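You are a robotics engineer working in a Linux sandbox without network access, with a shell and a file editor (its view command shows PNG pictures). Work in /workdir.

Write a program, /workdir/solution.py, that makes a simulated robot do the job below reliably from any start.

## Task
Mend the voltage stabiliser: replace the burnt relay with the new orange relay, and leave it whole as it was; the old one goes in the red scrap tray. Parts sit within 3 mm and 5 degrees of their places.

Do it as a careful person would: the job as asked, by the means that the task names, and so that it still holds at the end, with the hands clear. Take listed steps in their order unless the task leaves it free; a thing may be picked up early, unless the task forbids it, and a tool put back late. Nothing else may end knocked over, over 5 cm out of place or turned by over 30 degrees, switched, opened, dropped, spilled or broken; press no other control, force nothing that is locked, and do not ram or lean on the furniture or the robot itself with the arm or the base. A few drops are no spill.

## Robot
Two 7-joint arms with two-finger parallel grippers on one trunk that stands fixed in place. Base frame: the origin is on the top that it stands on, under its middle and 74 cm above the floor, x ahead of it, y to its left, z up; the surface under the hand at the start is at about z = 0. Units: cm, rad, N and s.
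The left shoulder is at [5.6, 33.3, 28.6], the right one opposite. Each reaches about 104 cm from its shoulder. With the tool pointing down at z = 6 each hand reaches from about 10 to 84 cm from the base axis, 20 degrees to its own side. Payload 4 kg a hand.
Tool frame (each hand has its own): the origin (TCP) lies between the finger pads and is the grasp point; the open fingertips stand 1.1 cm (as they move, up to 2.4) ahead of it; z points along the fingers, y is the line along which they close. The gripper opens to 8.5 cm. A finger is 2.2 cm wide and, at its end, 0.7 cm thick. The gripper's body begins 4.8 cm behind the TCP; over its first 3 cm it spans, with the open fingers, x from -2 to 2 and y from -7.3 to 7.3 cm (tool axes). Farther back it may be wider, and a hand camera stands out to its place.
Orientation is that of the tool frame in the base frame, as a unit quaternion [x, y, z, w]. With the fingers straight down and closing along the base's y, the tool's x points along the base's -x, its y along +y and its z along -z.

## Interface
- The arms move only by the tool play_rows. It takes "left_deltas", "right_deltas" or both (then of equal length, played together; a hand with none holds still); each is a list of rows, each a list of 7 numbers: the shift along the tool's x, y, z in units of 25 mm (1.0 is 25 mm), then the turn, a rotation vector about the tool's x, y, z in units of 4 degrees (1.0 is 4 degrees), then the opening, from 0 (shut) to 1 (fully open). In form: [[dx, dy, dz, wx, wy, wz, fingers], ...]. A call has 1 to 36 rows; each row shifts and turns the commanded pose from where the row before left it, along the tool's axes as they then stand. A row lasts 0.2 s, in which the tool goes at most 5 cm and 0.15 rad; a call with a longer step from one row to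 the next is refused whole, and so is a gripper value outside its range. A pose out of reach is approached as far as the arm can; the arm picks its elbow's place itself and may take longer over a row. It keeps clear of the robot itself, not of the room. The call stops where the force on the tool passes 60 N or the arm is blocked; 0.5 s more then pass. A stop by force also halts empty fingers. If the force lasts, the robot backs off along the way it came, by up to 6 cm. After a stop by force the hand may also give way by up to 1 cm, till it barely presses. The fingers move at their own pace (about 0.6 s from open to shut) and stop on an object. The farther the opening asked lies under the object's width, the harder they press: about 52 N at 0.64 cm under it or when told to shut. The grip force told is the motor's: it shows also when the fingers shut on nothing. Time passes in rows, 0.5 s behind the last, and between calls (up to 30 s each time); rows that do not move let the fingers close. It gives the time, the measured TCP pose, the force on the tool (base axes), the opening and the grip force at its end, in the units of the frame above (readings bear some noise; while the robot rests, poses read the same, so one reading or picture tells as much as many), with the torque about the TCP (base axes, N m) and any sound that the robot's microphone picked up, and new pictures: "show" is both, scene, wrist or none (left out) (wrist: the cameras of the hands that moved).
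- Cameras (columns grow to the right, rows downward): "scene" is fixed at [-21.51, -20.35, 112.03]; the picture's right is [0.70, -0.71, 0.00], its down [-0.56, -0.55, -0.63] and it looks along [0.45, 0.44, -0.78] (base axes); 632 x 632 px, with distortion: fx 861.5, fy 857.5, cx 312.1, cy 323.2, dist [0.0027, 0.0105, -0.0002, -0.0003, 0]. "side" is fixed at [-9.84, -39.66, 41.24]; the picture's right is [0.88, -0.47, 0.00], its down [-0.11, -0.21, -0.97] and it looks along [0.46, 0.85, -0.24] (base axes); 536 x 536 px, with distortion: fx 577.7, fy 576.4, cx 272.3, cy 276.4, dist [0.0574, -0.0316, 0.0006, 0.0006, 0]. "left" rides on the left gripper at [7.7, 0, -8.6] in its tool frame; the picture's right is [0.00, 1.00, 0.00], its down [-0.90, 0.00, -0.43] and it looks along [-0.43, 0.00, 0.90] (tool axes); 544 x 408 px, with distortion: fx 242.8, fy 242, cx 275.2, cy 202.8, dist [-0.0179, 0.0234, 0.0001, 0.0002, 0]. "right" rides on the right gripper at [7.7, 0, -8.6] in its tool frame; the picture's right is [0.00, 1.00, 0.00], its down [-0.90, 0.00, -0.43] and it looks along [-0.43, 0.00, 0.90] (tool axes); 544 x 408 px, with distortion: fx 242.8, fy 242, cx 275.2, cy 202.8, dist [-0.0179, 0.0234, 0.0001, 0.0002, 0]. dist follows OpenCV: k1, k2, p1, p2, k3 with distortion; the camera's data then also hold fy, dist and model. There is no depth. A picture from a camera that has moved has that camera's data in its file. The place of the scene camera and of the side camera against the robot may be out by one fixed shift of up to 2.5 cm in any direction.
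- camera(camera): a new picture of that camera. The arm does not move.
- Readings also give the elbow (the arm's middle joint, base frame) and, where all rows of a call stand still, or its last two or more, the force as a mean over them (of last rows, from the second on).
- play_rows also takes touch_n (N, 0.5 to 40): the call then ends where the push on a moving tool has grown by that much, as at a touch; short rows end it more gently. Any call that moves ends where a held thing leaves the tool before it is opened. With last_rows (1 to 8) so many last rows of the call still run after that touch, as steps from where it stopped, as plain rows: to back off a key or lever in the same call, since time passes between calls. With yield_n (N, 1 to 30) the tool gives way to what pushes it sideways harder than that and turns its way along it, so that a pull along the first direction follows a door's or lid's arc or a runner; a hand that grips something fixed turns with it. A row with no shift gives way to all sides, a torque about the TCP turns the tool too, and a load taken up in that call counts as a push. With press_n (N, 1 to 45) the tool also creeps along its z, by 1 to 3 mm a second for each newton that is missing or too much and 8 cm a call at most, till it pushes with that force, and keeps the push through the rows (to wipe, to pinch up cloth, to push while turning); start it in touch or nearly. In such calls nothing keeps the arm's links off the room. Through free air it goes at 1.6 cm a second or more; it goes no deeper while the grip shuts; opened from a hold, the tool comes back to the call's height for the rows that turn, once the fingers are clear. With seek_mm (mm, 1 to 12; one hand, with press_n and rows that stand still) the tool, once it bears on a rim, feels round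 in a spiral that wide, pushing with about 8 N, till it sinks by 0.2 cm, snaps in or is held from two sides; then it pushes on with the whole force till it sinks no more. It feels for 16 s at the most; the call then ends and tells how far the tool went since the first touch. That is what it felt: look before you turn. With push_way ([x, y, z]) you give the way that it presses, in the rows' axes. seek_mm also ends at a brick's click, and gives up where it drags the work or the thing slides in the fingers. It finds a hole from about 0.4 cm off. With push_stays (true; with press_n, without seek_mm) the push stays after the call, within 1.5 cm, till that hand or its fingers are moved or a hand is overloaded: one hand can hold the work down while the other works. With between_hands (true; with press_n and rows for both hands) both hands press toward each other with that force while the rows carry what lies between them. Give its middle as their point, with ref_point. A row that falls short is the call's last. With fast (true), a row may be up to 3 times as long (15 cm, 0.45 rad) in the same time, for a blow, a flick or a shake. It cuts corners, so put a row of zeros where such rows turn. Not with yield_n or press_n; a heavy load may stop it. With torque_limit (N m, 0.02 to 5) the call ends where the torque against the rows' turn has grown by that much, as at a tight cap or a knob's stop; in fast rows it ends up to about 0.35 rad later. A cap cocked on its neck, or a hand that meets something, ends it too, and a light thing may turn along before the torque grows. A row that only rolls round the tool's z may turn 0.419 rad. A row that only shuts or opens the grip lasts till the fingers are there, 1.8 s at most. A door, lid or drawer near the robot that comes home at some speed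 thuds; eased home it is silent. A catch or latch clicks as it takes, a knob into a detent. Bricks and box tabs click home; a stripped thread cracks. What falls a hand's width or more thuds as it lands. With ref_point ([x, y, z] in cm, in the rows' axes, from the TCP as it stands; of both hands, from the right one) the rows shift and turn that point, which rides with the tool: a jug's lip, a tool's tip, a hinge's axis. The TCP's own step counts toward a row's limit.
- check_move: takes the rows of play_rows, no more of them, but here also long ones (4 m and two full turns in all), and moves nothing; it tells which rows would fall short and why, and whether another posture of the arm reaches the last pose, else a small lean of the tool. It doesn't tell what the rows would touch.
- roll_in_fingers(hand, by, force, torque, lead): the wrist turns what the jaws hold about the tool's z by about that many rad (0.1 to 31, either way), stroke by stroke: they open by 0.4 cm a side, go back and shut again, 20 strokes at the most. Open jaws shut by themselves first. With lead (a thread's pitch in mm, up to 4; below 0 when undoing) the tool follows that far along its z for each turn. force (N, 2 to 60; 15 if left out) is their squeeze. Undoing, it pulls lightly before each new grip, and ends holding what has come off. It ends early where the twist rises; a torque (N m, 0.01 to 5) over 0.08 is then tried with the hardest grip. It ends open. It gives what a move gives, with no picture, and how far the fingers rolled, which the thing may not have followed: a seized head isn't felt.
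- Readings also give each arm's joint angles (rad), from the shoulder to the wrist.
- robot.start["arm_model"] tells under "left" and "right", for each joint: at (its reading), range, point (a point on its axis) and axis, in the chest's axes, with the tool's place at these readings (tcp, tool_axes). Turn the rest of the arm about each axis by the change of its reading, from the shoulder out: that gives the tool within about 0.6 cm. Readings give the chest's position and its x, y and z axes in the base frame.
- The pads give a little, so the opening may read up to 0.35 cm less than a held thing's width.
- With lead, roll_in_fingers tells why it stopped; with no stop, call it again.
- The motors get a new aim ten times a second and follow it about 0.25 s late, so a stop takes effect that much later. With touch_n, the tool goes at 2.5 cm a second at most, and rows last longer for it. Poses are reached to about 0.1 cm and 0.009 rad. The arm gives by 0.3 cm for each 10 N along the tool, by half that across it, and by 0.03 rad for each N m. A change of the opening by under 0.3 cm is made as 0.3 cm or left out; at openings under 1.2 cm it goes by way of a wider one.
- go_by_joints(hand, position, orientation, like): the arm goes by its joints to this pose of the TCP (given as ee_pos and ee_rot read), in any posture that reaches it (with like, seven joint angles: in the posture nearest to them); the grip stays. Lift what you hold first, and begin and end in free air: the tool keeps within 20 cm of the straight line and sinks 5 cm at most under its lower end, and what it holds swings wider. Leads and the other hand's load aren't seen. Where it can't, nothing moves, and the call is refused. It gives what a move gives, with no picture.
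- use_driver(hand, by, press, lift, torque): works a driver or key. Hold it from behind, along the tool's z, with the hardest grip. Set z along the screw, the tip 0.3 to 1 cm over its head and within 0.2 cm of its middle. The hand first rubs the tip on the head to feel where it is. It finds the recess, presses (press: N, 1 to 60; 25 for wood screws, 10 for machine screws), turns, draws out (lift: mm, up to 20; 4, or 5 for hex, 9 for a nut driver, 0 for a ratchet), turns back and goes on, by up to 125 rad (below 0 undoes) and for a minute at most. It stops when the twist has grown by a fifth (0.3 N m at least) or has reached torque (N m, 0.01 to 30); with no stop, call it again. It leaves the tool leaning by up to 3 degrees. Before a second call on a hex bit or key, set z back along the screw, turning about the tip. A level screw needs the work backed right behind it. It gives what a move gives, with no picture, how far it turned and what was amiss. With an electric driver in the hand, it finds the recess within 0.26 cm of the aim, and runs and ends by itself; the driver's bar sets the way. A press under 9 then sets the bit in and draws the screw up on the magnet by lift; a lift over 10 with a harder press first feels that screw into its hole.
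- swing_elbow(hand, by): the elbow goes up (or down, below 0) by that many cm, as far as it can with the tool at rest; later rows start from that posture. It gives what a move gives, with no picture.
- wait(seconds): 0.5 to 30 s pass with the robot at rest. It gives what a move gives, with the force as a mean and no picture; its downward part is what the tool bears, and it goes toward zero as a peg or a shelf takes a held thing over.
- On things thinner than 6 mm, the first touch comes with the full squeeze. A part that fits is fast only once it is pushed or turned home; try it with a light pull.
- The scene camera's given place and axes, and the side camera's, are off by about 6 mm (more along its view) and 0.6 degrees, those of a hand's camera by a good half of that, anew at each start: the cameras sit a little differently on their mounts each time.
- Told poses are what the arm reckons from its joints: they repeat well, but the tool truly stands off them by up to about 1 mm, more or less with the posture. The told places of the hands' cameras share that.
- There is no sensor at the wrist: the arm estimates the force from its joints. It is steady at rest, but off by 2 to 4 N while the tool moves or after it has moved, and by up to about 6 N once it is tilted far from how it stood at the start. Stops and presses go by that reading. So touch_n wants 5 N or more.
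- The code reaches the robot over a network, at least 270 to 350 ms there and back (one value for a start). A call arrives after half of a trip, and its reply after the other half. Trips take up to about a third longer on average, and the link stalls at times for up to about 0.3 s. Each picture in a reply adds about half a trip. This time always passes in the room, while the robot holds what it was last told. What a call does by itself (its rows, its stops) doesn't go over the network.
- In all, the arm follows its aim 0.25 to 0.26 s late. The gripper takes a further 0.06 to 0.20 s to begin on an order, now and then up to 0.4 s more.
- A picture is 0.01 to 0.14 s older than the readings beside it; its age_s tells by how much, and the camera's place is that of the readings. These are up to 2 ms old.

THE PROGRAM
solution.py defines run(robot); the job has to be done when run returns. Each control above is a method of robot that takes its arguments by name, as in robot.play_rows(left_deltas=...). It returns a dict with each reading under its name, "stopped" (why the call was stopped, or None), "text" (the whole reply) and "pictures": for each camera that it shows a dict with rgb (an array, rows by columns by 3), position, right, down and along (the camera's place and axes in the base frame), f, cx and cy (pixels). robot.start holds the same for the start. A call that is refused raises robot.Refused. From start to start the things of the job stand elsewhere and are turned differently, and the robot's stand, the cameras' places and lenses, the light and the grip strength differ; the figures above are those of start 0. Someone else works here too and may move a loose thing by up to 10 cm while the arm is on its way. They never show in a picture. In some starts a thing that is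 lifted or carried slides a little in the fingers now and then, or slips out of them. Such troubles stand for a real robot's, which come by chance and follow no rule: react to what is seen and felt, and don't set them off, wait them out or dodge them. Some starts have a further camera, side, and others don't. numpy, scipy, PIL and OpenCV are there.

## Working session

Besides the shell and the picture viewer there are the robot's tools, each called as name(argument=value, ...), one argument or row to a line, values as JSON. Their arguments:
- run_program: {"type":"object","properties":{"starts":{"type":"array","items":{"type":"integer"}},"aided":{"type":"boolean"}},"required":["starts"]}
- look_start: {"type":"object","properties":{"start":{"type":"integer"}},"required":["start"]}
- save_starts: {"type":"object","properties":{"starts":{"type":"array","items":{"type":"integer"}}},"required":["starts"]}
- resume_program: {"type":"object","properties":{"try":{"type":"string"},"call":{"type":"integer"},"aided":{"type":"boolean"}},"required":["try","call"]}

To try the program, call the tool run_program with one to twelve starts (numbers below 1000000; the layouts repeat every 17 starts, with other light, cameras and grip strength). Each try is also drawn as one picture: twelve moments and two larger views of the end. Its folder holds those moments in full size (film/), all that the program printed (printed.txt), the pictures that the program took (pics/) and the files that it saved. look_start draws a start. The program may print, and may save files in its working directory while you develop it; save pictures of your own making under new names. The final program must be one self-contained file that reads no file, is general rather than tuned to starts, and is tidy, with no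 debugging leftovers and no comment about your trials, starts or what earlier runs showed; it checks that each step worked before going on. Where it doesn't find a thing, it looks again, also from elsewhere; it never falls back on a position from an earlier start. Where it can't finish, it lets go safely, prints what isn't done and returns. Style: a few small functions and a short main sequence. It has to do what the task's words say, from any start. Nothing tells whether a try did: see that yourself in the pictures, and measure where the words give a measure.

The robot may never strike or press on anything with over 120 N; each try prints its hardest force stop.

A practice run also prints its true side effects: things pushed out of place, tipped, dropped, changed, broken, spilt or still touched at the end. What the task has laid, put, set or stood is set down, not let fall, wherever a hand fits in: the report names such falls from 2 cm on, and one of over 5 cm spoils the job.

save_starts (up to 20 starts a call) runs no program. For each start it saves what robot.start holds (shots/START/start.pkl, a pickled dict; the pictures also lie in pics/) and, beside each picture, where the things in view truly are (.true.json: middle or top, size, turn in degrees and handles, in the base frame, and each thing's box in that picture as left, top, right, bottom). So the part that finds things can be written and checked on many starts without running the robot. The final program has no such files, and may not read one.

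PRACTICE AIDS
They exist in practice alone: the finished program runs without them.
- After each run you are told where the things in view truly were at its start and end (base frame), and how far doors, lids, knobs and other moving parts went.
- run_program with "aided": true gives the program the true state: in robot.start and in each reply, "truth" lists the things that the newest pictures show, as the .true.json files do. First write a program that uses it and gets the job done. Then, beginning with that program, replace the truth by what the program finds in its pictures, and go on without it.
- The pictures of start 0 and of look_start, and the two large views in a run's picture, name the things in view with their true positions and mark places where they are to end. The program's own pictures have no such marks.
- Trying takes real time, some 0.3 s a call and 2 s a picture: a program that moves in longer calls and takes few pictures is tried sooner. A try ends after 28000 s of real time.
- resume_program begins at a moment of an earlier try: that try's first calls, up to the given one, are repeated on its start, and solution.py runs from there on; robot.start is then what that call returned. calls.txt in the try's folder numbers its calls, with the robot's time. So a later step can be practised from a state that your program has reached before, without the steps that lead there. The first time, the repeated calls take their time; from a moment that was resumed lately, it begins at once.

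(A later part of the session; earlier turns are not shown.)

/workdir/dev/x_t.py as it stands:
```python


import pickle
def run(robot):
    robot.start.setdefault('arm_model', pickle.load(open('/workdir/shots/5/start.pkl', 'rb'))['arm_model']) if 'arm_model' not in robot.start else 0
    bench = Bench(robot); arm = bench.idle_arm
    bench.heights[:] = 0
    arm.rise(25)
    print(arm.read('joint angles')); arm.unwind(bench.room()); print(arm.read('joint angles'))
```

```bash
cd /workdir && cat dev/40_arm.py dev/50_bench.py
```

```text
# ---------------------------------------------------------------- the arms

FULL_OPENING = 8.5
HOVER = 6.0
CAMERA = (7.7, 0.0, -8.6)
UNFIT = 250.0  # the cost from which on a tool pose is not used
# Balls (x, y, z, radius) in the tool frame around the knuckles, the cameras, the hand and the wrist.
HAND = np.array([(0, 3.2, -2, 1.5), (0, -3.2, -2, 1.5), (0, 4.6, -6, 2.2), (0, -4.6, -6, 2.2),
                 (8, 0, -9.3, 2.6), (6, 3, -15, 2.5), (6, -3, -15, 2.5), (-4, 0, -11, 2.4),
                 (0, 0, -10, 4.4), (0, 0, -16, 4.6), (0, 0, -23, 5), (0, 0, -31, 7)])
FINGERTIPS = np.array([(0, 2.6, 1.2, 1.2), (0, -2.6, 1.2, 1.2)])
FOREARM = np.array([(0, 0, -10, 5), (0, 0, -18, 5), (0, 0, -26, 5)])


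class Arm:
    """One arm: its last readings, what it holds, and its moves."""

    def __init__(self, robot, side):
        model = robot.start["arm_model"][side]
        joints = np.array([*model["point"], model["tcp"]]) + robot.start["chest position"]
        self.robot, self.side, self.reply = robot, side, robot.start
        self.shoulder = np.array([*joints[0, :2], joints[1, 2]])
        self.links = norm(np.diff(joints[1::2], axis=0), axis=1)
        self.roll_sign = np.sign(model["axis"][0][2])
        self.outward = np.sign(self.shoulder[1])
        self.opening = FULL_OPENING
        self.part, self.in_hand, self.width = None, None, 0.0
        self.mount_error = np.zeros(6)
        self.sounds, self.mishaps = [], []

    def read(self, name):
        return self.reply[f"{self.side}_{name}"]

    def pose(self):
        return shift(*self.read("ee_pos")) @ turn(*Rotation.from_quat(self.read("ee_rot")).as_rotvec())

    def look(self, known):
        return View(self, self.robot.camera(camera=self.side)["pictures"][self.side], known)

    def rows(self, path, step, swing):
        rows = []
        for a, b in zip([self.pose(), *path], path):
            move = inv(a) @ b
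            spin = Rotation.from_matrix(move[:3, :3]).as_rotvec()
            count = int(max(norm(move[:3, 3]) / step, norm(spin) / swing)) + 1
            for i in range(count):
                ahead = move[:3, 3] @ turn(*spin * i / count)[:3, :3]
                rows.append([*ahead / count / 2.5, *np.degrees(spin) / count / 4,
                             self.opening / FULL_OPENING])
        return np.array(rows).tolist()

    def follow(self, path, step=3.5, **options):
        """Move through the poses of path. Returns why the arm stopped early, or None."""
        rows = self.rows(path, step, 0.13)
        for i in range(0, len(rows), 36):
            self.reply = self.robot.play_rows(**{f"{self.side}_deltas": rows[i:i + 36]}, **options)
            self.sounds.append(self.reply.get("heard") or "")
            if self.part and (self.read("opening") < self.width - 0.8 or "left the tool" in self.reply["text"]):
                part, self.part = self.part, None
                raise Lost(part, self.pose() @ self.in_hand, "has left the fingers")
            if self.reply["stopped"]:
                break
        return self.reply["stopped"]

    def can_follow(self, path):
        try:
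            reply = self.robot.check_move(**{f"{self.side}_deltas": self.rows(path, 100, 3)})
        except self.robot.Refused:
            return False
        return f"{self.side} hand would fall short" not in reply

    def rise(self, height, step=2.5, **options):
        return self.follow([shift(z=height) @ self.pose()], step, **options)

    def fingers(self, opening):
        self.opening = min(opening, FULL_OPENING)
        self.follow([self.pose()])

    def press(self, force, **options):
        self.follow([self.pose()] * 8, press_n=force, push_way=(-self.pose()[2, :3]).tolist(), **options)

    def ease_off(self):
        for _ in range(6):
            if self.read("ft_force")[2] > 10:
                self.rise(0.022 * self.read("ft_force")[2], 0.3)

    def back_off(self):
        self.rise(np.clip(30 - self.pose()[2, 3], 0, HOVER), 1.5)

    def let_go(self):
        part, self.part = self.part, None
        self.fingers(self.read("opening") + 1.2)
        if part is COVER:
            self.follow([self.pose() @ shift(z=-3.5)], 1.0)
        self.back_off()
        self.fingers(FULL_OPENING)

    def last_heard(self, sound, other):
        """Whether a sound was heard, and the other one not since."""
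        sounds = " ".join(self.sounds)
        return sounds.rfind(sound) > sounds.rfind(other)

    def mishaps_near(self, pose):
        return sum(apart(mishap, pose)[0] < HOVER + 2 for mishap in self.mishaps)

    def forearms(self, tools):
        """The forearm's poses with the elbow up: at the wrist, y along the elbow's axis, z away from it."""
        upper, fore, hand = self.links
        poses = tools @ shift(z=-hand)
        span = poses[:, :3, 3] - self.shoulder
        length, along, hinge = norm(span, axis=1), unit(span), unit(np.cross([0, 0, 1], span))
        cosine = np.clip((length ** 2 + fore ** 2 - upper ** 2) / (2 * length * fore), -1, 1)[:, None]
        ahead = cosine * along + np.sqrt(1 - cosine ** 2) * np.cross(hinge, along)
        poses[:, :3, :3] = np.stack([np.cross(hinge, ahead), hinge, ahead], axis=2)
        return poses

    def strain(self, room, tools):
        """A cost for tool poses that bring the joints near their ends, or the forearm near things."""
        forearms = self.forearms(tools)
        span = forearms[:, :3, 3] - self.shoulder
        length, radius = norm(span, axis=1), norm(span[:, :2], axis=1)
        x, y, z = np.einsum("nij,ni->jn", tools[:, :3, :3], forearms[:, :3, 2])
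        forward_bend = np.sum(forearms[:, :3, 0] * tools[:, :3, 2], axis=1)
        return (10 * beyond(26.0, length) + beyond(length, 67.0) + beyond(16.0, radius)
                + 300 * beyond(np.arccos(np.clip(z, -1, 1)), 1.8) + 100 * beyond(0.25, forward_bend)
                + 30 * beyond(np.abs(np.arctan2(y, x)), 2.6) + 30 * beyond(np.abs(heading(span.T)), 1.9)
                + room.crowding(forearms, FOREARM))

    def cost(self, room, tools):
        """A cost for tool poses: strain, and nearness to things, to the table and to earlier mishaps."""
        heights = ball_places(tools, HAND)[..., 2] - HAND[:, 3]
        costs = 10 * beyond(1.5, heights).sum(axis=1) + 0.1 * beyond(17.0, heights[:, -1])
        if (costs >= UNFIT).all():
            return costs
        for distance, angle in (apart(tools, pose) for pose in self.mishaps):
            costs += 15 * (distance < HOVER + 1) * (angle < 0.4)
        costs += room.crowding(tools, HAND) + 0.2 * room.crowding(tools, FINGERTIPS)
        return costs + self.strain(room, tools)

    def polar(self, tool):
        """A tool pose as radius, bearing and height about the arm's foot, twist and lean."""
        out = tool[:2, 3] - self.shoulder[:2]
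        yaw, lean = yaw_and_lean(tool)
        return np.array([norm(out), heading(out), tool[2, 3], wrap(yaw - heading(out)), lean])

    def from_polar(self, radius, bearing, height, twist, lean):
        point = apply(flat(*self.shoulder[:2], bearing), [radius, 0, height])
        return tool_pose(point, bearing + twist, lean)

    def route(self, room, start, goal, part, in_hand):
        """The lowest clear way: up, round the arm's foot with the hand leaning or straightened, and down."""
        a, b = self.polar(start), self.polar(goal)
        if np.allclose(start, self.pose()):
            joints = self.read("joint angles")
            twist = self.roll_sign * (joints[4] + joints[6])
            a[3] = twist + wrap(a[3] - twist)
        balls, arcs = np.vstack([HAND, load(part, in_hand)]), []
        for height, leaning in product(range(8, 45, 2), (1, 0)):
            a[2], b[2] = max(a[2], height), max(b[2], height)
            between = np.linspace(a, b, 25) * (1, 1, 1, 1, leaning)
            points = [*np.linspace(a, between[0], 3), *between, *np.linspace(between[-1], b, 3)]
            arc = np.array([self.from_polar(*point) for point in points])
            effort = 0.2 * self.strain(room, arc).max() + 0.1 * height - 2 * leaning
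            arcs.append((room.crowding(arc, balls).sum() + effort, arc))
        return [*min(arcs, key=lambda entry: entry[0])[1][::3], goal]

    def route_to(self, room, goal):
        return self.route(room, self.pose(), goal, self.part, self.in_hand)

    def raise_elbow(self):
        """Bring the elbow back up if it has drifted to a side."""
        span = apply(self.pose(), (0, 0, -self.links[2])) - self.shoulder
        if abs((self.read("elbow") - self.shoulder) @ unit(np.cross([0, 0, 1], span))) > 10:
            self.reply = self.robot.swing_elbow(hand=self.side, by=20)

    def unwind(self, room):
        """If the upper arm or the wrist has rolled over, turn it back, high up and with both nearly straight."""
        joints, bearing = self.read("joint angles"), -0.6 * self.outward
        if abs(joints[2]) > 1.6 or joints[5] < 0:
            self.travel(room, self.from_polar(54, bearing, 42, 0, 0.9))
            with suppress(self.robot.Refused):
                self.reply = self.robot.go_by_joints(
                    hand=self.side, position=self.read("ee_pos"), orientation=self.read("ee_rot"),
                    like=[float(self.roll_sign * bearing), 0, 0, 1.9, 0, 0.35, 0])
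            log('   unwound', np.array(joints), np.array(self.read("joint angles")))  # DEV

    def travel(self, room, goal):
        stopped = self.follow(self.route_to(room, goal))
        if stopped or apart(self.pose(), goal)[0] > 1.0:
            raise Trouble(f"the {self.side} hand did not get to its place ({stopped})")
        self.raise_elbow()

    def travel_to_best(self, room, tools, penalties, above=0.0):
        """Travel to, or above, the cheapest of the tool poses that is in reach, and give its index."""
        for index in cheapest(tools, penalties + self.cost(room, tools) + way_cost(self.pose(), tools)):
            goal = shift(z=above) @ tools[index]
            if self.can_follow([*self.route_to(room, goal), tools[index]]):
                self.travel(room, goal)
                return index
        raise Trouble(f"the {self.side} hand finds no way to its place")


def load(part, in_hand):
    """Balls in the tool frame around the fingertips and what they hold."""
    return np.vstack([FINGERTIPS, *((*apply(in_hand, ball[:3]), ball[3]) for ball in (part.balls if part else ()))])


def way_cost(start, tools):
    distance, angle = apart(tools, start)
    return 0.04 * distance + 0.3 * angle


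def cheapest(tools, costs):
    """Indices of tool poses to try in turn; those like one that was tried move back in the queue."""
    for _ in range(30):
        if not np.less(costs, UNFIT).any():
            return
        index = np.argmin(costs)
        yield index
        distance, angle = apart(tools, tools[index])
        costs = costs + 4.0 * (distance < 10) * (angle < 1.0)
        costs[index] = UNFIT


def grips(part, at):
    """The ways to pinch a part between two side faces of a hold: (cost, tool pose in its frame, width)."""
    leans = np.radians(np.arange(-60, 61, 5))
    for (hold, size, slant, cost), axis, side, lean in product(part.holds, (0, 1), (1, -1), leans):
        block = at @ hold
        across, width = side * block[:3, axis], size[axis]
        if abs(across[2]) > 0.75 or width > FULL_OPENING:
            continue
        middle = shift(*block[:3, 3]) @ turn(z=heading(across)) @ turn(y=-np.arcsin(across[2]))
        tips = inv(block) @ middle @ tool_pose((0, 0, 0), np.pi / 2, lean) @ shift(z=1.2)
        for up in (block[2, :3], np.array(TOP[0])):  # the tips stay above its underside and above its foot
            spare = up @ tips[:3, 3] - 1.1 * abs(up @ tips[:3, 0]) + np.abs(up) @ size / 2
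            tips = shift(*up * max(0.3 - spare, 0)) @ tips
        if -tips[2, 2] >= np.cos(slant):
            yield cost + 8 * lean ** 2 + width, hold @ tips @ shift(z=-fingertip_lead(width)), width


def onward_cost(arm, room, part, poses, goals, penalties):
    """For poses of a part that differ in place and heading, the cost of taking it on to the best goal."""
    costs = np.full(len(poses), UNFIT)
    for cost, grip, _ in grips(part, poses[0]) if len(poses) else ():
        cost += np.min(penalties + arm.cost(room, goals @ grip), initial=UNFIT)
        if cost < UNFIT:
            costs = np.minimum(costs, 8 + cost + arm.cost(room, poses @ grip))
    return costs


def choose_grip(arm, room, part, at, goals, penalties):
    """The grip, and its width, with which the arm best takes the part to one of the goals."""
    choices, costs = [], []
    for cost, grip, width in grips(part, at):
        cost += arm.cost(room, (at @ grip)[None])[0]
        if cost < UNFIT and len(goals):
            totals = cost + penalties + arm.cost(room, goals @ grip) + way_cost(at @ grip, goals @ grip)
            choices.append((grip, width, goals[totals.argmin()]))
            costs.append(totals.min())
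    for index in cheapest(np.array([choice[0] for choice in choices]), costs):
        grip, width, goal = choices[index]
        above, above_goal = shift(z=HOVER) @ [at, goal] @ grip
        onward = arm.route(room, above, above_goal, part, inv(grip))
        log('   grip?', round(costs[index], 1), arm.polar(at @ grip), goal[:3, 3], arm.polar(goal @ grip))  # DEV
        if arm.can_follow([*arm.route_to(room, above), at @ grip, *onward, goal @ grip]):
            return grip, width
    arm.mishaps.append(at)
    raise Lost(part, at, "cannot be moved from where it seems to be")


# ---------------------------------------------------------------- knowing where things are

# Radius, outward bearing and lean of the hand for looking over the table.
LOOKOUTS = [(28, 0.8, 0.2), (28, 0.15, 0.2), (46, -0.2, 0.05), (28, -0.7, 0.2), (28, -1.4, 0.2)]


class Bench:
    """What is known of the work place, and the arm that works there."""

    def __init__(self, robot):
        self.arm, self.idle_arm = Arm(robot, "right"), Arm(robot, "left")
        self.heights, self.bare = np.full(CELLS.shape[:2], LEVELS[-1]), np.zeros(CELLS.shape[:2], bool)
        self.overview, self.surveys = [], 0
        self.loose = {}  # the poses of the things that rest by themselves
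        self.searches = {}  # for each lost thing, where to look next
        self.seats = {COVER: COVER_SEAT, NEW: shift(*SOCKETS.mean(axis=0))}  # in the stabiliser's frame
        self.seated = {COVER, BURNT}

    def seat(self, part):
        return self.where(STABILISER) @ self.seats[part]

    def where(self, thing):
        if thing in self.seated:
            return self.seat(thing)
        if thing not in self.loose:
            self.locate(thing)
        return self.loose[thing]

    def in_tray(self, pose):
        return TRAY in self.loose and all(np.abs(inv(self.loose[TRAY]) @ pose)[:2, 3] < np.divide(WALLS[1][:2], 2))

    def note(self, thing, pose):
        """From now on the thing's own shape stands for it in the map."""
        self.loose[thing] = pose
        centre, size = thing.blocks[0]
        self.heights[footprint(pose @ shift(*centre), size, 2.0)] = 0

    def forget(self, thing, near):
        thing = STABILISER if thing in self.seated else thing
        self.loose.pop(thing, None)
        self.overview = []
        if near is not None:
            self.searches[thing] = cycle([near, near, None])

    def room(self, without=()):
        poses = dict(self.loose)
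        if STABILISER in poses and COVER in self.seated:
            poses[COVER] = self.seat(COVER)
        things = [(pose @ shift(*centre), size)
                  for thing, pose in poses.items() if thing not in without for centre, size in thing.blocks]
        feet = [(shift(*arm.shoulder), (9, 9, 50)) for arm in (self.arm, self.idle_arm)]
        mast = [(shift(), (12, 10, 26)), (shift(x=-6), (13, 5, 100))]
        return Room(self.heights, self.bare, things + feet + mast)

    def change_arms(self):
        arm = self.arm
        arm.travel(self.room(), arm.from_polar(28, 0.3 * arm.outward, 38, arm.polar(arm.pose())[3], 0))
        self.arm, self.idle_arm = self.idle_arm, arm

    def survey(self):
        """Look over the table from high up, from other places each time."""
        arm, views = self.arm, []
        nearer, aside = (0, 6)[self.surveys % 2], (0, -0.3, 0.25)[self.surveys % 3]
        self.surveys += 1
        for radius, bearing, lean in LOOKOUTS:
            arm.travel(self.room(), arm.from_polar(radius - nearer, (bearing + aside) * arm.outward, 38, 0, lean))
            views.append(arm.look(self.loose))
        heights, bare = map_table(views)
        self.overview, self.heights, self.bare = views, np.minimum(self.heights, heights), self.bare | bare
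        return views

    def close_view(self, point, twist, distance):
        """A slanting picture of a point from one side."""
        arm, room = self.arm, self.room()
        arm.unwind(room)
        yaw, ahead = heading(point - arm.shoulder) + twist, CAMERA + distance * unit([-0.3, 0, 0.95])
        options = np.array(list(product((-0.6, -0.3, 0, 0.3, 0.6), np.arange(-0.55, 0.7, 0.15), range(0, 20, 4))))
        tools = np.array([tool_pose(point, yaw + more, lean) @ shift(*-ahead) @ shift(z=-back)
                          for more, lean, back in options])
        penalties = (options - (0, -0.1, 0)) ** 2 @ (4, 8, 0.2) + 10 * room.crowding(tools, load(arm.part, arm.in_hand))
        if STABILISER in self.loose:
            eyes, corners = tools[:, None, :3] @ (*CAMERA, 1), around(point, 1.5, 3)
            penalties += 2 * hidden_by_case(self.loose[STABILISER], eyes, corners).sum(axis=1)
        arm.travel_to_best(room, tools, penalties)
        return arm.look(self.loose)

    def places(self, thing, near):
        """Where a thing may rest: on or beside the bare table and, if it is a part, on other things."""
        heights, cells = self.room().heights, np.s_[::thing.grid, ::thing.grid]
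        if near is None:
            open_cells = ndimage.distance_transform_edt(~self.bare) < (5 if thing.holds else 12)
            return CELLS[cells][open_cells[cells]]
        close = norm(CELLS[..., :2] - near[:2, 3], axis=-1) < 18
        layers = [(heights < 8, 0.0)]
        if thing.holds:
            on_case = footprint(self.where(STABILISER) @ shift(*CASE[0]), CASE[1], 3)
            layers += [(heights < 8, 2.0), *((on_case, level) for level in (5.0, 7.4, 9.5, 11.5))]
        return np.vstack([CELLS[cells][(close & layer)[cells]] + (0, 0, level) for layer, level in layers])

    def vacant(self, thing, poses):
        """For each pose, whether a part can be there: outside the case and the other parts."""
        if not thing.holds:
            return np.ones(len(poses), bool)
        work = self.where(STABILISER)
        inside = np.abs(ball_places(inv(work) @ poses, np.array(thing.balls)) - CASE[0]) < np.divide(CASE[1], 2)
        filled = (SOCKETS[:, 0] != self.seats[NEW][0, 3]) | bool(self.seated - {COVER})
        others = np.vstack([apply(work, SOCKETS[filled]),
                            *(pose[:3, 3] for part, pose in self.loose.items() if part.holds)])
        return ~inside.all(axis=2).any(axis=1) & (norm(poses[:, None, :3, 3] - others, axis=2) > 2.4).all(axis=1)

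    def fits(self, thing, views, rest, places, tries, play):
        poses = placed(spun([rest], thing.degrees), places)
        fits = find(views, thing, poses[self.vacant(thing, poses)], tries, play)
        return [(score, pose) for score, pose in fits if self.vacant(thing, pose[None])[0]]

    def guesses(self, thing, views, places):
        """A few poses at which the views show something like the thing, the likeliest first."""
        fits, poses = [], []
        for rest in thing.rests[:3]:
            fits += self.fits(thing, views, rest, coloured(views, thing, rest, places), 12,
                              ANYHOW if places[:, 2].any() else ON_ITS_LEVEL)
        for score, pose in sorted(fits, key=lambda fit: -fit[0]):
            if score > 0.2 and all(apart(pose, other)[0] > 2.5 for other in poses):
                poses.append(pose)
                if len(poses) < 5: report('   guess', thing, score, pose)  # DEV
        return poses[:3]

    def inspect(self, thing, guess, earlier_views):
        """Fit a thing, in whichever way it rests, to close pictures from two sides."""
        point = apply(guess, thing.fine["point"].mean(axis=0))
        views = [self.close_view(point, twist, 21 if thing.holds else 25) for twist in (1.3, -1.3)]
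        if thing is STABILISER:
            return self.calibrate(views, earlier_views, guess)
        fits, below = [], (*guess[:2, 3], TRAY_FLOOR * self.in_tray(guess))
        for index, rest in enumerate(thing.rests):
            for place, play, doubt in ((below, ON_ITS_LEVEL, 0.0), ((guess - rest)[:3, 3], ANYHOW, 0.12)):
                fits += [(score - doubt - 0.1 * (index > 2), pose)
                         for score, pose in self.fits(thing, views, rest, around(place, 2, 1), 8, play)]
        return best(fits)

    def calibrate(self, views, earlier_views, guess):
        """Fit the stabiliser together with the camera's mount, from places all along its row of relays."""
        fits = []
        for along in np.arange(-6, 6.1, 0.5):
            self.arm.mount_error = np.zeros(6)
            pose = refine(views, STABILISER.rough, guess @ shift(along), WITH_MOUNT, (1.2, 0.6))
            pose = refine(earlier_views + views, STABILISER.fine, pose, WITH_MOUNT, (0.4, 0.4))
            score, pose = best(match(views, STABILISER, way_round) for way_round in spun_in_place(pose, 180))
            doubt = 0.01 * beyond(np.abs(self.arm.mount_error / WITH_MOUNT[6:]), 2.0).sum()
            fits.append((score - doubt, pose, self.arm.mount_error))
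        score, pose, self.arm.mount_error = best(fits)
        log('   mount', self.arm.mount_error[:3], np.degrees(self.arm.mount_error[3:]))  # DEV
        self.tried = fits  # DEV
        return score, pose

    def locate(self, thing):
        """Seek a thing about the place where it was lost, or else all over the table."""
        near = next(self.searches[thing]) if thing in self.searches else None
        if near is None:
            views = self.overview or self.survey()
        else:
            views = [self.close_view(np.array([*near[:2, 3], 7]), twist, 29) for twist in (-1.4, 0, 1.4)]
        fits = []
        for guess in self.guesses(thing, views, self.places(thing, near)):
            fits.append(self.inspect(thing, guess, views))
            report('inspect', thing, *fits[-1])  # DEV
            if fits[-1][0] > thing.found + 0.15:
                break
        score, pose = best(fits)
        if score < thing.found:
            raise Lost(thing, None, "was not found")
        if thing is COVER and near is not None and pose[2, 2] > 0.9 and pose[:, 0] @ near[:, 0] < 0:
            pose = pose @ turn(z=np.pi)  # its two ends look alike
        self.note(thing, pose)

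    def check(self, thing):
        """Look at a thing from where the hand is, and give its corrected pose."""
        if thing in self.seated:
            return self.check(STABILISER) @ self.seats[thing]
        expected, views = self.loose[thing], [self.arm.look(self.loose)]
        turns = spun_in_place(expected, 90 if thing is NEW and expected[2, 2] > 0.99 else 360)
        fits = [match(views, thing, guess) for guess in placed(turns, around((0, 0, 0), 0.7, 0.7))]
        pose = max(fits, key=lambda fit: fit[0] - 0.08 * apart(fit[1], expected)[0])[1]
        report('check', thing, likeness(views, thing.fine, pose[None], 0.2, thing.there)[0], pose)  # DEV
        if not shows(views, thing, pose, 0.2, thing.there):
            raise Lost(thing, expected, "is not where it was")
        self.loose[thing] = pose
        return pose

    def confirm(self, thing):
        """Make sure that a thing has stayed as it was while the hand came close."""
        thing = STABILISER if thing in self.seated else thing
        views = [self.arm.look(self.loose)]
        report('confirm', thing, likeness(views, thing.fine, self.loose[thing][None], 0.4, thing.close)[0], self.loose[thing])  # DEV
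        if not shows(views, thing, self.loose[thing], 0.4, thing.close):
            raise Lost(thing, self.loose[thing], "has moved")
```

```bash
cd /workdir && cat dev/60_job.py; cat dev/90_dev.py; ls dev; cat x_t.py x_drop.py x_side.py 2>/dev/null; ls tmp
```

```text
# ---------------------------------------------------------------- handling the parts

def pick(bench, part, goals, penalties=0.0):
    """Take a part up in a grip that suits the goals."""
    arm, at = bench.arm, bench.where(part)
    arm.unwind(bench.room())
    grip, width = choose_grip(arm, bench.room(without=[part]), part, at, goals, penalties)
    up, back = (1.0, HOVER) if part is COVER else (HOVER, 0.0)
    arm.travel(bench.room(), shift(z=up) @ at @ grip @ shift(z=-back))
    at, expected = bench.check(part), at
    if apart(at, expected)[1] > 0.4:
        raise Trouble(f"the {part.name} is turned")
    arm.fingers(width + (1.2 if part in bench.seated else 2.0))
    arm.follow([shift(z=up - 1) @ at @ grip @ shift(z=-back), at @ grip], 1.0, touch_n=10)
    if apart(arm.pose(), at @ grip)[0] > 0.5:
        raise Lost(part, at, "did not go between the fingers")
    bench.confirm(part)
    arm.fingers(0)
    if abs(arm.read("opening") - width) > 0.6:
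        raise Lost(part, at, "is not properly between the fingers")
    arm.part, arm.in_hand, arm.width, arm.sounds = part, inv(grip), width, []
    pull_free(bench, part)


def pull_free(bench, part):
    arm = bench.arm
    bench.loose.pop(part, None)
    try:
        arm.rise(2.2, 0.25)
    finally:
        if arm.last_heard("pop", "snap"):
            bench.seated.discard(part)
    if arm.read("ft_force")[2] < -20:
        arm.rise(-2.2, 0.25)
        arm.let_go()
        raise Trouble(f"the {part.name} does not come free")
    bench.seated.discard(part)
    arm.rise(HOVER - 2.2)


def bring(bench, part, goals, penalties=0.0):
    """Bring a part over the best of the goals, and give that goal's index."""
    arm = bench.arm
    if arm.part is not part:
        pick(bench, part, goals, penalties)
    return arm.travel_to_best(bench.room(), goals @ inv(arm.in_hand), penalties, HOVER)


def set_down(bench, goal):
    """Lower the held part by feel, as it may have slid in the fingers, and let it go."""
    arm, part = bench.arm, bench.arm.part
    tool = goal @ inv(arm.in_hand)
    if arm.follow([shift(z=HOVER - 1) @ tool, shift(z=3.3) @ tool], 1.0, touch_n=8):
        raise Trouble(f"something is under the {part.name}")
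    if not arm.follow([shift(z=-2.3) @ tool], 0.16, touch_n=6):
        raise Trouble(f"nothing bears the {part.name}")
    log('   set', arm.pose()[:3, 3] - tool[:3, 3])  # DEV
    bench.loose[part] = goal
    arm.let_go()


def free_spots(bench, room, part, rest, next_goals, next_penalties):
    """Poses on the table for a part, with the cost of leaving it there and later taking it on."""
    goals, penalties = room.spots(part, rest)
    radius = norm(goals[:, :2, 3] - bench.arm.shoulder[:2], axis=1)
    penalties += 0.1 * (apart(goals, bench.seat(part))[0] + beyond(28.0, radius) + beyond(16.0, goals[:, 0, 3]))
    for other, pose in bench.loose.items():
        if other.holds and other is not part:
            penalties += 0.1 * beyond(18.0, apart(goals, pose)[0])
    penalties += onward_cost(bench.arm, room, part, goals, next_goals, next_penalties)
    return goals[penalties < UNFIT], penalties[penalties < UNFIT]


def put_aside(bench, part):
    """Put a part on the table: upright if the hand can turn it that far in one go, or else ready for that."""
    room, later_room = bench.room(without=[part]), bench.room(without=[part, *bench.seated])
    upright = free_spots(bench, later_room, part, part.rests[0], bench.seat(part)[None], 0.0)
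    lying = [free_spots(bench, room, part, rest, *upright) for rest in part.rests if abs(rest[2, 2]) < 0.5]
    goals, penalties = map(np.concatenate, zip(upright, *lying))
    set_down(bench, goals[bring(bench, part, goals, penalties - penalties.min(initial=UNFIT))])
    bench.check(part)


def push_home(bench, part):
    """Push the held part into its seat, feeling about for it if need be. Tells whether it snapped in."""
    arm = bench.arm
    tool = bench.check(STABILISER) @ bench.seats[part] @ inv(arm.in_hand)
    if arm.follow([shift(z=HOVER - 1) @ tool, shift(z=2.2) @ tool], 1.0, touch_n=8):
        return False
    bench.confirm(STABILISER)
    arm.sounds = []
    arm.follow([shift(z=-0.3) @ tool], 0.15, touch_n=8)
    touch = arm.pose()[2, 3] - tool[2, 3]
    log('   touch', arm.pose()[:3, 3] - tool[:3, 3], arm.sounds)  # DEV
    arm.press(45)
    if not arm.last_heard("snap", "pop"):
        log('   NO SNAP', arm.pose()[:3, 3] - tool[:3, 3], arm.sounds)  # DEV
        arm.ease_off()
        arm.follow([shift(z=touch + 0.6) @ tool], 0.5)
        arm.press(40, seek_mm=4)
        arm.press(45)
    log('   pressed', arm.pose()[:3, 3] - tool[:3, 3], arm.sounds)  # DEV
    arm.ease_off()
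    log('   eased', arm.pose()[:3, 3] - tool[:3, 3], arm.read('ft_force'))  # DEV
    return arm.last_heard("snap", "pop")


# ---------------------------------------------------------------- the job

def look_around(bench, work):
    """The arms take turns to seek the work; the one on its side then does the job."""
    if work not in bench.loose and bench.surveys % 3 == 0:
        bench.change_arms()
    if bench.where(work)[1, 3] * bench.arm.outward < 0:
        bench.change_arms()
        bench.forget(work, bench.where(work))
    for thing in (work, TRAY, NEW):
        bench.where(thing)


def stand_on_table(bench, part):
    for _ in range(5):
        if bench.arm.part is not part and np.allclose(bench.where(part)[2], part.rests[0][2], atol=0.1):
            return
        put_aside(bench, part)
    raise Trouble(f"the {part.name} does not stand")


def single_out(bench, part):
    """The burnt relay is the one whose top is not orange."""
    view = bench.close_view(apply(bench.where(STABILISER), BOARD[0]), 0.0, 22)
    tops = [apply(bench.where(STABILISER), around(socket + (0, -0.2, 1.7), 0.6, 0.3)) for socket in SOCKETS]
    orange = np.array([np.median(view.strength(points, ORANGE)) for points in tops])
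    log('   orange', orange)  # DEV
    burnt = orange < (orange.min() + orange.max()) / 2 - 0.1
    if burnt.sum() != 1:
        raise Lost(part, bench.where(STABILISER), "does not stand out")
    bench.seats[part] = bench.seats[NEW] = shift(*SOCKETS[burnt][0])


def scrap(bench, part):
    if bench.arm.part is not part and bench.in_tray(bench.where(part)):
        if bench.arm.mishaps_near(bench.where(part)) > 2:
            return print(f"The {part.name} has fallen into the tray and cannot be taken up again.")
    in_tray = spun([shift(z=TRAY_FLOOR) @ rest for rest in part.rests], 30)
    index = bring(bench, part, bench.where(TRAY) @ in_tray)
    tray = bench.check(TRAY)
    set_down(bench, tray @ in_tray[index])
    if apart(bench.check(TRAY), tray)[0] > 2:
        raise Lost(part, tray, "may have missed the tray")


def fit(bench, part):
    if bench.arm.part is not part:
        if bench.arm.mishaps_near(bench.where(part)) > 1:
            put_aside(bench, part)
        stand_on_table(bench, part)
    bring(bench, part, bench.seat(part)[None])
    if not push_home(bench, part):
        raise Trouble(f"the {part.name} did not snap in")
    bench.arm.let_go()
    if not bench.arm.last_heard("snap", "pop"):
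        raise Lost(part, bench.seat(part), "came loose again")
    bench.seated.add(part)


def recover(bench, trouble):
    """Get clear after trouble, and put down what is held unless only its goal has to be found again."""
    arm = bench.arm
    arm.mishaps.append(arm.pose())
    if isinstance(trouble, Lost):
        bench.forget(trouble.thing, trouble.near)
    if not arm.part:
        return arm.let_go()
    arm.back_off()
    if not isinstance(trouble, Lost):
        arm.unwind(bench.room())
        put_aside(bench, arm.part)


def empty_hand(arm):
    """Lower what is held until something bears it, let go and get clear."""
    with suppress(Lost):
        if arm.part:
            arm.rise(2 - arm.pose()[2, 3], 0.3, touch_n=6)
    arm.let_go()


def attempt(bench, step, thing):
    """Try a step a few times. Tells whether it worked."""
    trouble = None
    for _ in range(10):
        try:
            if trouble:
                recover(bench, trouble)
            step(bench, thing)
            return True
        except (Trouble, bench.arm.robot.Refused) as error:
            trouble = error
            print(f"Trouble: {error}.")
    empty_hand(bench.arm)
    return False


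STEPS = [("find the stabiliser, the tray and the new relay", look_around, STABILISER),
         ("stand the new relay on its pins", stand_on_table, NEW),
         ("take the cover off", stand_on_table, COVER),
         ("find the burnt relay", single_out, BURNT),
         ("put the burnt relay in the scrap tray", scrap, BURNT),
         ("plug the new relay in", fit, NEW),
         ("put the cover back", fit, COVER)]


def run(robot):
    bench, undone = Bench(robot), []
    for text, step, thing in STEPS:
        stuck = undone and BURNT in bench.seated
        if stuck or not attempt(bench, step, thing):
            undone.append(text)
    bench.arm.back_off()
    print(f"Not done: {'; '.join(undone)}." if undone else "The stabiliser is mended.")


# DEV harness: logging only
import json, sys, time, builtins
np.set_printoptions(precision=2, suppress=True, linewidth=200)
def log(*a):
    with open('log.txt', 'a') as f: builtins.print(*a, file=f)
def print(*a):
    log('!!', *a); builtins.print(*a)
KNOWN = {}
TRUE = {'stabiliser': 'voltage stabiliser', 'scrap tray': 'red scrap tray', 'new relay': 'orange relay', 'burnt relay': 'burnt relay', 'cover': 'clear cover'}
def note_truth(r):
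    T = r.get('truth') or []
    for x in sorted(T, key=lambda x: x['name'] != 'voltage stabiliser'):
        n = x['name']
        if 'centre' not in x or len(x.get('size', [])) < 3 or n not in TRUE.values(): continue
        if n == 'orange relay':
            s = KNOWN.get('voltage stabiliser')
            if 8.9 < x['centre'][2] < 9.3 and (s is None or 4 < norm(np.subtract(x['centre'], s['centre'])[:2]) < 6): continue
        KNOWN[n] = {k: x.get(k) for k in ('centre', 'yaw', 'tilt')}
def report(tag, thing, score, pose):
    x = KNOWN.get(TRUE[thing.name]); e = ''
    if x and pose is not None:
        c = apply(pose, (0, 0, {'cover': -2.7, 'stabiliser': 3.9, 'scrap tray': 1.5}.get(thing.name, -0.43)))
        e = f"err {c - x['centre']} yaw {np.degrees(wrap(heading(pose[:, 0]) - np.radians(x['yaw']))):.1f} tilt {np.degrees(np.arccos(np.clip(pose[2, 2], -1, 1))):.0f}/{x['tilt']}"
    log(f'{tag} #{SHOT[0] - 1}', thing.name, round(score, 2), None if pose is None else pose[:3, 3], e)
SHOT = [0]
def _look(self, known):
    r = self.robot.camera(camera=self.side); note_truth(r); SHOT[0] += 1
    f = sys._getframe(1); tags = []
    while f and len(tags) < 3:
        if f.f_code.co_name[0] != '<': tags.append(f.f_code.co_name)
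        f = f.f_back
    with open('meta.txt', 'a') as o: builtins.print(json.dumps(dict(tag=' '.join(tags), side=self.side, tool=self.pose().tolist(), opening=self.read('opening'), mount=self.mount_error.tolist(), known=KNOWN, loose={t.name: p.tolist() for t, p in BENCH[0].loose.items()}, held=self.part and (self.pose() @ self.in_hand).tolist())), file=o)
    if self.part and KNOWN: report('   held', self.part, 0, self.pose() @ self.in_hand)
    return View(self, r['pictures'][self.side], known)
Arm.look = _look
BENCH = [None]
_attempt = attempt
def attempt(bench, step, thing):
    BENCH[0] = bench
    log('==', step.__name__, thing.name, 't', bench.arm.reply.get('time'), 'cpu', round(time.process_time()))
    return _attempt(bench, step, thing)
_run0 = run
def run(robot):
    play = robot.play_rows
    def play_rows(**k):
        r = play(**k); arm = BENCH[0].arm; old = arm.reply; arm.reply = r
        with open('joints.txt', 'a') as o: builtins.print(r['time'], SHOT[0], arm.polar(arm.pose()), np.array(arm.read('joint angles')), r.get('heard') or '', r['stopped'] or '', file=o)
        arm.reply = old
        return r
    robot.play_rows = play_rows
    _run0(robot)
05_log.py
10_geometry.py
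15_things.py
20_vision.py
30_room.py
40_arm.py
50_bench.py
60_job.py
90_dev.py
base0.py
kin0.py
x_drop.py
x_side.py
x_t.py
cal.py
conf.py
data.py
dbg.py
e1.txt
e2.txt
ed.py
ep.py
lg.py
m.png
m2.png
maps.py
mock.py
plan.py
s0_left.png
s0_right.png
s0_scene.png
s0_side.png
show.py
sum.py
t.py
t0.png
t1.png
t10.png
t11.png
t12.png
t13.png
t14.png
t15.png
t16.png
t17.png
t18.png
t19.png
t2.png
t20.png
t21.png
t22.png
t23.png
t24.png
t25.png
t26.png
t27.png
t3.png
t4.png
t5.png
t6.png
t7.png
t8.png
t9.png
v0.py
v1.py
v2.py
v3.py
v4.py
v5.py
v6.py
v7.py
v8.py
v9.py
vis.py
```

```bash
cd /workdir && cat dev/x_t.py; echo ----; cat dev/x_drop.py; echo ----; cat dev/x_side.py; echo ---; cat tmp/sum.py tmp/lg.py; ls runs | tail -20; cat runs/042_start54/printed.txt | tail -30
```

```text
import pickle
def run(robot):
    robot.start.setdefault('arm_model', pickle.load(open('/workdir/shots/5/start.pkl', 'rb'))['arm_model']) if 'arm_model' not in robot.start else 0
    bench = Bench(robot); arm = bench.idle_arm
    bench.heights[:] = 0
    arm.rise(25)
    print(arm.read('joint angles')); arm.unwind(bench.room()); print(arm.read('joint angles'))
----


# DEV harness: makes parts fall, to practise the recovery
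DROPS = {'new relay': 1, 'burnt relay': 1, 'cover': 0}
_run = run
def run(robot):
    rng = np.random.default_rng(int(robot.start['pictures']['left']['f'] * 1000) + 1)
    play = robot.play_rows
    st = dict(part=None, left=None)
    def play_rows(**k):
        arm = BENCH[0].arm; key = arm.side + '_deltas'
        if arm.part is not st['part']:
            st['part'] = arm.part
            st['left'] = int(rng.integers(11, 32)) if arm.part and DROPS[arm.part.name] and rng.random() < (1 if arm.part is BURNT else 0.65) else None
        if st['left'] is not None and key in k and len(k) == 1:
            rows = k[key]
            if len(rows) > st['left']:
                n = st['left']; DROPS[arm.part.name] -= 1; st['left'] = None
                wide = (arm.read('opening') + 0.8) / 8.5
                rows = (rows[:n] + [r[:6] + [wide] for r in rows[n:n + 3]])[:36]
                play(**{key: rows}); log('DROP', arm.part.name)
                r = play(**{key: [[0] * 7]}); r['stopped'] = 'left the tool'
                return r
            st['left'] -= len(rows)
        return play(**k)
    robot.play_rows = play_rows
    _run(robot)
----


# DEV harness: leaves the cover upturned first
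_put_aside, ONCE = put_aside, [1]
def put_aside(bench, part):
    _put_aside(bench, part)
    if part is COVER and ONCE:
        ONCE.pop()
        for rest in part.rests[1:]:
            goals, penalties = bench.room(without=[part]).spots(part, part.rests[0])
            goals = goals @ shift(0, -2.7, -6.5) @ rest; goals = np.vstack([goals, goals @ turn(z=np.pi)])
            penalties = np.r_[penalties, penalties] + np.random.default_rng(1).random(len(goals)) * 10
            if rest is part.rests[1]:
                g = inv(rest) @ tool_pose(apply(rest, (0, 0, -6)), heading(rest[:, 2]), 0.7) @ shift(z=-1)
                penalties += np.tile(bench.arm.cost(bench.room(without=[part]), goals[:len(goals) // 2] @ g), 2)
            penalties += 20 * norm(goals[:, :2, 3] - ((9.3, -12.7) if rest is part.rests[1] else (16.6, -5.3)), axis=1)
            set_down(bench, goals[bring(bench, part, goals, penalties)])
        raise Lost(part, bench.arm.pose(), 'was laid upturned')
_bring = bring
def bring(bench, part, goals, penalties=0.0):
    if sys._getframe(1).f_code is put_aside.__code__:
        for _ in range(3):
            try: return _bring(bench, part, goals, penalties)
            except Lost as e: print('harness:', e); recover(bench, e)
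    return _bring(bench, part, goals, penalties)
---
import sys,glob,re,numpy as np
np.set_printoptions(precision=2,suppress=True,linewidth=200)
E={}
for n in sys.argv[1:]:
  for d in sorted(glob.glob(f'/workdir/runs/{int(n):03d}_*')):
    L=open(d+'/log.txt').read().splitlines(); step=''; out=[]; g=[]
    for l in L:
        if l.startswith('=='): step=' '.join(l.split()[1:3])
        m=re.match(r'\s*(\w+) #(\d+) ([a-z ]+) (-?[\d.]+) (?:\[.*?\]|None)(?: err \[(.*?)\] yaw (\S+))?',l)
        if m:
            e=[float(x) for x in m[5].split()]+[(float(m[6])+90)%180-90] if m[5] else [0]*4
            E.setdefault((m[1],m[3]),[]).append([float(m[4]),np.hypot(*e[:2]),abs(e[2]),abs(e[3])])
            if m[1] in('held','check','inspect') and (max(np.abs(e[:3]))>0.28 or abs(e[3])>2.5): out.append(f'{m[1]}#{m[2]} {m[3]} {m[4]} {np.array(e)}')
        if (l.startswith('!!') and 'mended' not in l) or 'NO SNAP' in l or 'DROP' in l: out.append(f'[{step}] '+l.strip()[:110])
        if 'grip?' in l: g.append(round(float(l.split()[1])))
    print(d.split('/')[-1],'grips',g,'sets',sum(' set ' in l for l in L),*['\n     '+o for o in out[:14]])
print('; '.join(f'{k[0]} {k[1]} {np.sort(np.array(e)[:,0])[:3]}' for k,e in sorted(E.items()) if k[0] not in ('guess','held')))
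import sys,re
# compact log: lg.py run step-substring [max lines]
L=open(f'/workdir/runs/{sys.argv[1]}/log.txt').read().splitlines(); on=False; n=0; g=0
for l in L:
    if l.startswith('=='): on=sys.argv[2] in l
    g=g+1 if 'guess' in l else 0
    if on and g<=2:
        l=re.sub(r'(burnt relay|new relay|cover) (?=-?\d)','',l); l=re.sub(r'(?<=[\[ ])(-?\d+\.\d)\d(?=[^\[]*\])',r'\1',l); print(re.sub(r' +',' ',l).replace('[ ','[').replace(' ]',']')); n+=1
        if n>int((sys.argv[3:]or[60])[0]): break
039_start41
039_start42
039_start43
039_start44
039_start45
039_start46
039_start47
039_start48
040_start45
041_start41
041_start44
041_start45
041_start49
041_start50
042_start187
042_start52
042_start53
042_start54
042_start56
043_start53
Trouble: the new relay is not where it was.
Trouble: the new relay has left the fingers.
Trouble: the new relay cannot be moved from where it seems to be.
Trouble: the new relay cannot be moved from where it seems to be.
Trouble: the new relay did not go between the fingers.
Trouble: the new relay cannot be moved from where it seems to be.
Trouble: the new relay cannot be moved from where it seems to be.
Trouble: the new relay cannot be moved from where it seems to be.
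Trouble: the new relay cannot be moved from where it seems to be.
Trouble: the new relay cannot be moved from where it seems to be.
Trouble: the new relay cannot be moved from where it seems to be.
Not done: plug the new relay in.
```

```bash
cd /workdir && ls runs/042_start54; tail -60 runs/042_start54/log.txt | cut -c1-200
```

```text
calls.txt
film
film.png
joints.txt
log.txt
meta.txt
pics
printed.txt
solution.py
check #29 scrap tray 0.84 [23.15 40.06  0.  ] err [-0.15  0.06  0.  ] yaw 179.8 tilt 0/0
   set [0.04 0.02 0.32]
check #30 scrap tray 0.98 [23.19 40.07  0.  ] err [-0.11  0.07  0.  ] yaw -179.9 tilt 0/0
== fit new relay t 358.5 cpu 94
   grip? 23.1 [40.56 -0.73  3.76  0.21 -0.17] [19.43 18.69  9.5 ] [19.79 -0.82 10.66 -0.8  -0.17]
check #31 new relay 0.81 [36.01  5.98  2.6 ] err [ 0.01 -0.02 -0.03] yaw 0.2 tilt 0/0
confirm #32 new relay 0.48 [36.01  5.98  2.6 ] err [ 0.01 -0.02 -0.03] yaw 0.2 tilt 0/0
!! Trouble: the new relay has left the fingers.
   guess #35 new relay 0.7 [27.29 15.89  1.37] err [-0.09 -0.03 -0.01] yaw -90.0 tilt 92/90
   guess #35 new relay 0.3 [28.21 15.94  4.18] err [0.88 0.43 2.35] yaw -158.7 tilt 5/90
inspect #37 new relay 0.63 [27.31 15.98  1.2 ] err [-0.08  0.06 -0.2 ] yaw 89.1 tilt 90/90
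!! Trouble: the new relay cannot be moved from where it seems to be.
   guess #40 new relay 0.74 [27.42 15.99  1.57] err [0.02 0.07 0.15] yaw -92.6 tilt 87/90
   guess #40 new relay 0.27 [27.96 15.99  4.1 ] err [0.69 0.55 2.28] yaw 54.1 tilt 10/90
inspect #42 new relay 0.64 [27.3 15.9  1.2] err [-0.08 -0.02 -0.2 ] yaw -90.4 tilt 90/90
!! Trouble: the new relay cannot be moved from where it seems to be.
   guess #45 new relay 0.72 [27.37 15.99  1.51] err [-0.03  0.07  0.09] yaw -93.0 tilt 87/90
   guess #45 new relay 0.27 [28.14 16.13  4.13] err [0.76 0.61 2.31] yaw -128.7 tilt 12/90
inspect #47 new relay 0.58 [27.43 15.9   1.55] err [ 0.05 -0.02  0.15] yaw -90.2 tilt 90/90
inspect #49 new relay 0.55 [27.22 15.94  1.2 ] err [-0.17  0.02 -0.2 ] yaw 89.4 tilt 90/90
   grip? 219.1 [27.72 -0.68  3.07  2.06  0.35] [34.   6.   1.2] [38.87 -0.76  2.72 -1.34  0.35]
check #50 new relay 0.55 [27.15 15.94  1.55] err [-0.24  0.02  0.15] yaw -90.4 tilt 90/90
!! Trouble: the new relay did not go between the fingers.
   guess #53 new relay 0.73 [27.31 15.91  1.41] err [-0.07 -0.01  0.02] yaw -90.2 tilt 91/90
inspect #55 new relay 0.62 [27.24 15.9   1.2 ] err [-0.14 -0.02 -0.2 ] yaw -90.4 tilt 90/90
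!! Trouble: the new relay cannot be moved from where it seems to be.
   guess #58 new relay 0.72 [27.34 15.98  1.45] err [-0.06  0.06  0.03] yaw -92.8 tilt 88/90
inspect #60 new relay 0.5 [27.32 15.9   1.2 ] err [-0.06 -0.02 -0.2 ] yaw -89.7 tilt 90/90
!! Trouble: the new relay cannot be moved from where it seems to be.
   guess #63 new relay 0.7 [27.45 15.97  1.62] err [0.03 0.06 0.18] yaw -94.0 tilt 85/90
   guess #63 new relay 0.3 [28.72 16.61  3.92] err [1.37 1.21 2.1 ] yaw 76.7 tilt 15/90
inspect #65 new relay 0.45 [27.29 15.87  1.2 ] err [-0.08 -0.05 -0.2 ] yaw -88.6 tilt 90/90
inspect #67 new relay 0.49 [27.27 15.97  1.2 ] err [-0.13  0.05 -0.2 ] yaw 88.5 tilt 90/90
!! Trouble: the new relay cannot be moved from where it seems to be.
   guess #70 new relay 0.74 [27.38 15.92  1.5 ] err [-0.02  0.    0.09] yaw -91.7 tilt 89/90
   guess #70 new relay 0.32 [28.08 16.    4.17] err [0.78 0.42 2.35] yaw -121.1 tilt 10/90
inspect #72 new relay 0.6 [27.28 15.92  1.2 ] err [-0.1  0.  -0.2] yaw -90.2 tilt 90/90
!! Trouble: the new relay cannot be moved from where it seems to be.
   guess #75 new relay 0.71 [27.36 15.93  1.51] err [-0.04  0.01  0.11] yaw -92.1 tilt 90/90
   guess #75 new relay 0.33 [28.1  16.13  4.06] err [0.81 0.64 2.23] yaw -131.2 tilt 0/90
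inspect #77 new relay 0.55 [27.43 16.22  1.2 ] err [ 0.24  1.14 -0.2 ] yaw -93.6 tilt 90/90
inspect #79 new relay 0.57 [27.29 15.82  1.2 ] err [-0.09 -0.1  -0.2 ] yaw -89.9 tilt 90/90
!! Trouble: the new relay cannot be moved from where it seems to be.
   guess #82 new relay 0.74 [27.41 15.91  1.5 ] err [ 0.02 -0.01  0.1 ] yaw -90.4 tilt 90/90
   guess #82 new relay 0.37 [28.11 16.04  3.93] err [0.82 0.5  2.1 ] yaw -122.6 tilt 5/90
inspect #84 new relay 0.54 [27.46 16.2   1.2 ] err [ 0.28  1.11 -0.2 ] yaw -94.1 tilt 90/90
inspect #86 new relay 0.54 [27.19 15.82  1.2 ] err [-0.19 -0.1  -0.2 ] yaw -90.2 tilt 90/90
!! Trouble: the new relay cannot be moved from where it seems to be.
== fit cover t 902.5 cpu 238
   grip? 3.1 [29.48 -0.32  8.45 -1.25 -0.35] [19.43 18.69 13.5 ] [19.93 -0.83 15.45 -0.79 -0.35]
check #87 cover 0.91 [33.92 24.03  6.5 ] err [ 0.02 -0.07  0.  ] yaw 179.8 tilt 0/0
confirm #88 cover 0.79 [33.92 24.03  6.5 ] err [ 0.02 -0.07  0.  ] yaw 179.8 tilt 0/0
   held #89 cover 0 [19.46 18.66 19.44] err [-0.05 -0.13 -0.06] yaw -179.9 tilt 0/1
check #89 stabiliser 0.84 [19.42 18.69  0.  ] err [ 0.02 -0.11  0.  ] yaw -179.9 tilt 0/0
   held #90 cover 0 [19.45 18.7  15.72] err [ 0.04 -0.19 -0.08] yaw -179.9 tilt 0/1
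confirm #90 stabiliser 0.59 [19.42 18.69  0.  ] err [ 0.02 -0.11  0.  ] yaw -179.9 tilt 0/0
   touch [ 0.04 -0.05  0.07] ['']
   pressed [-0.01 -0.07 -0.07] ['', 'snap']
   eased [ 0.   -0.07 -0.07] [-2.0, -2.5, 5.5]
!! Not done: plug the new relay in.
```

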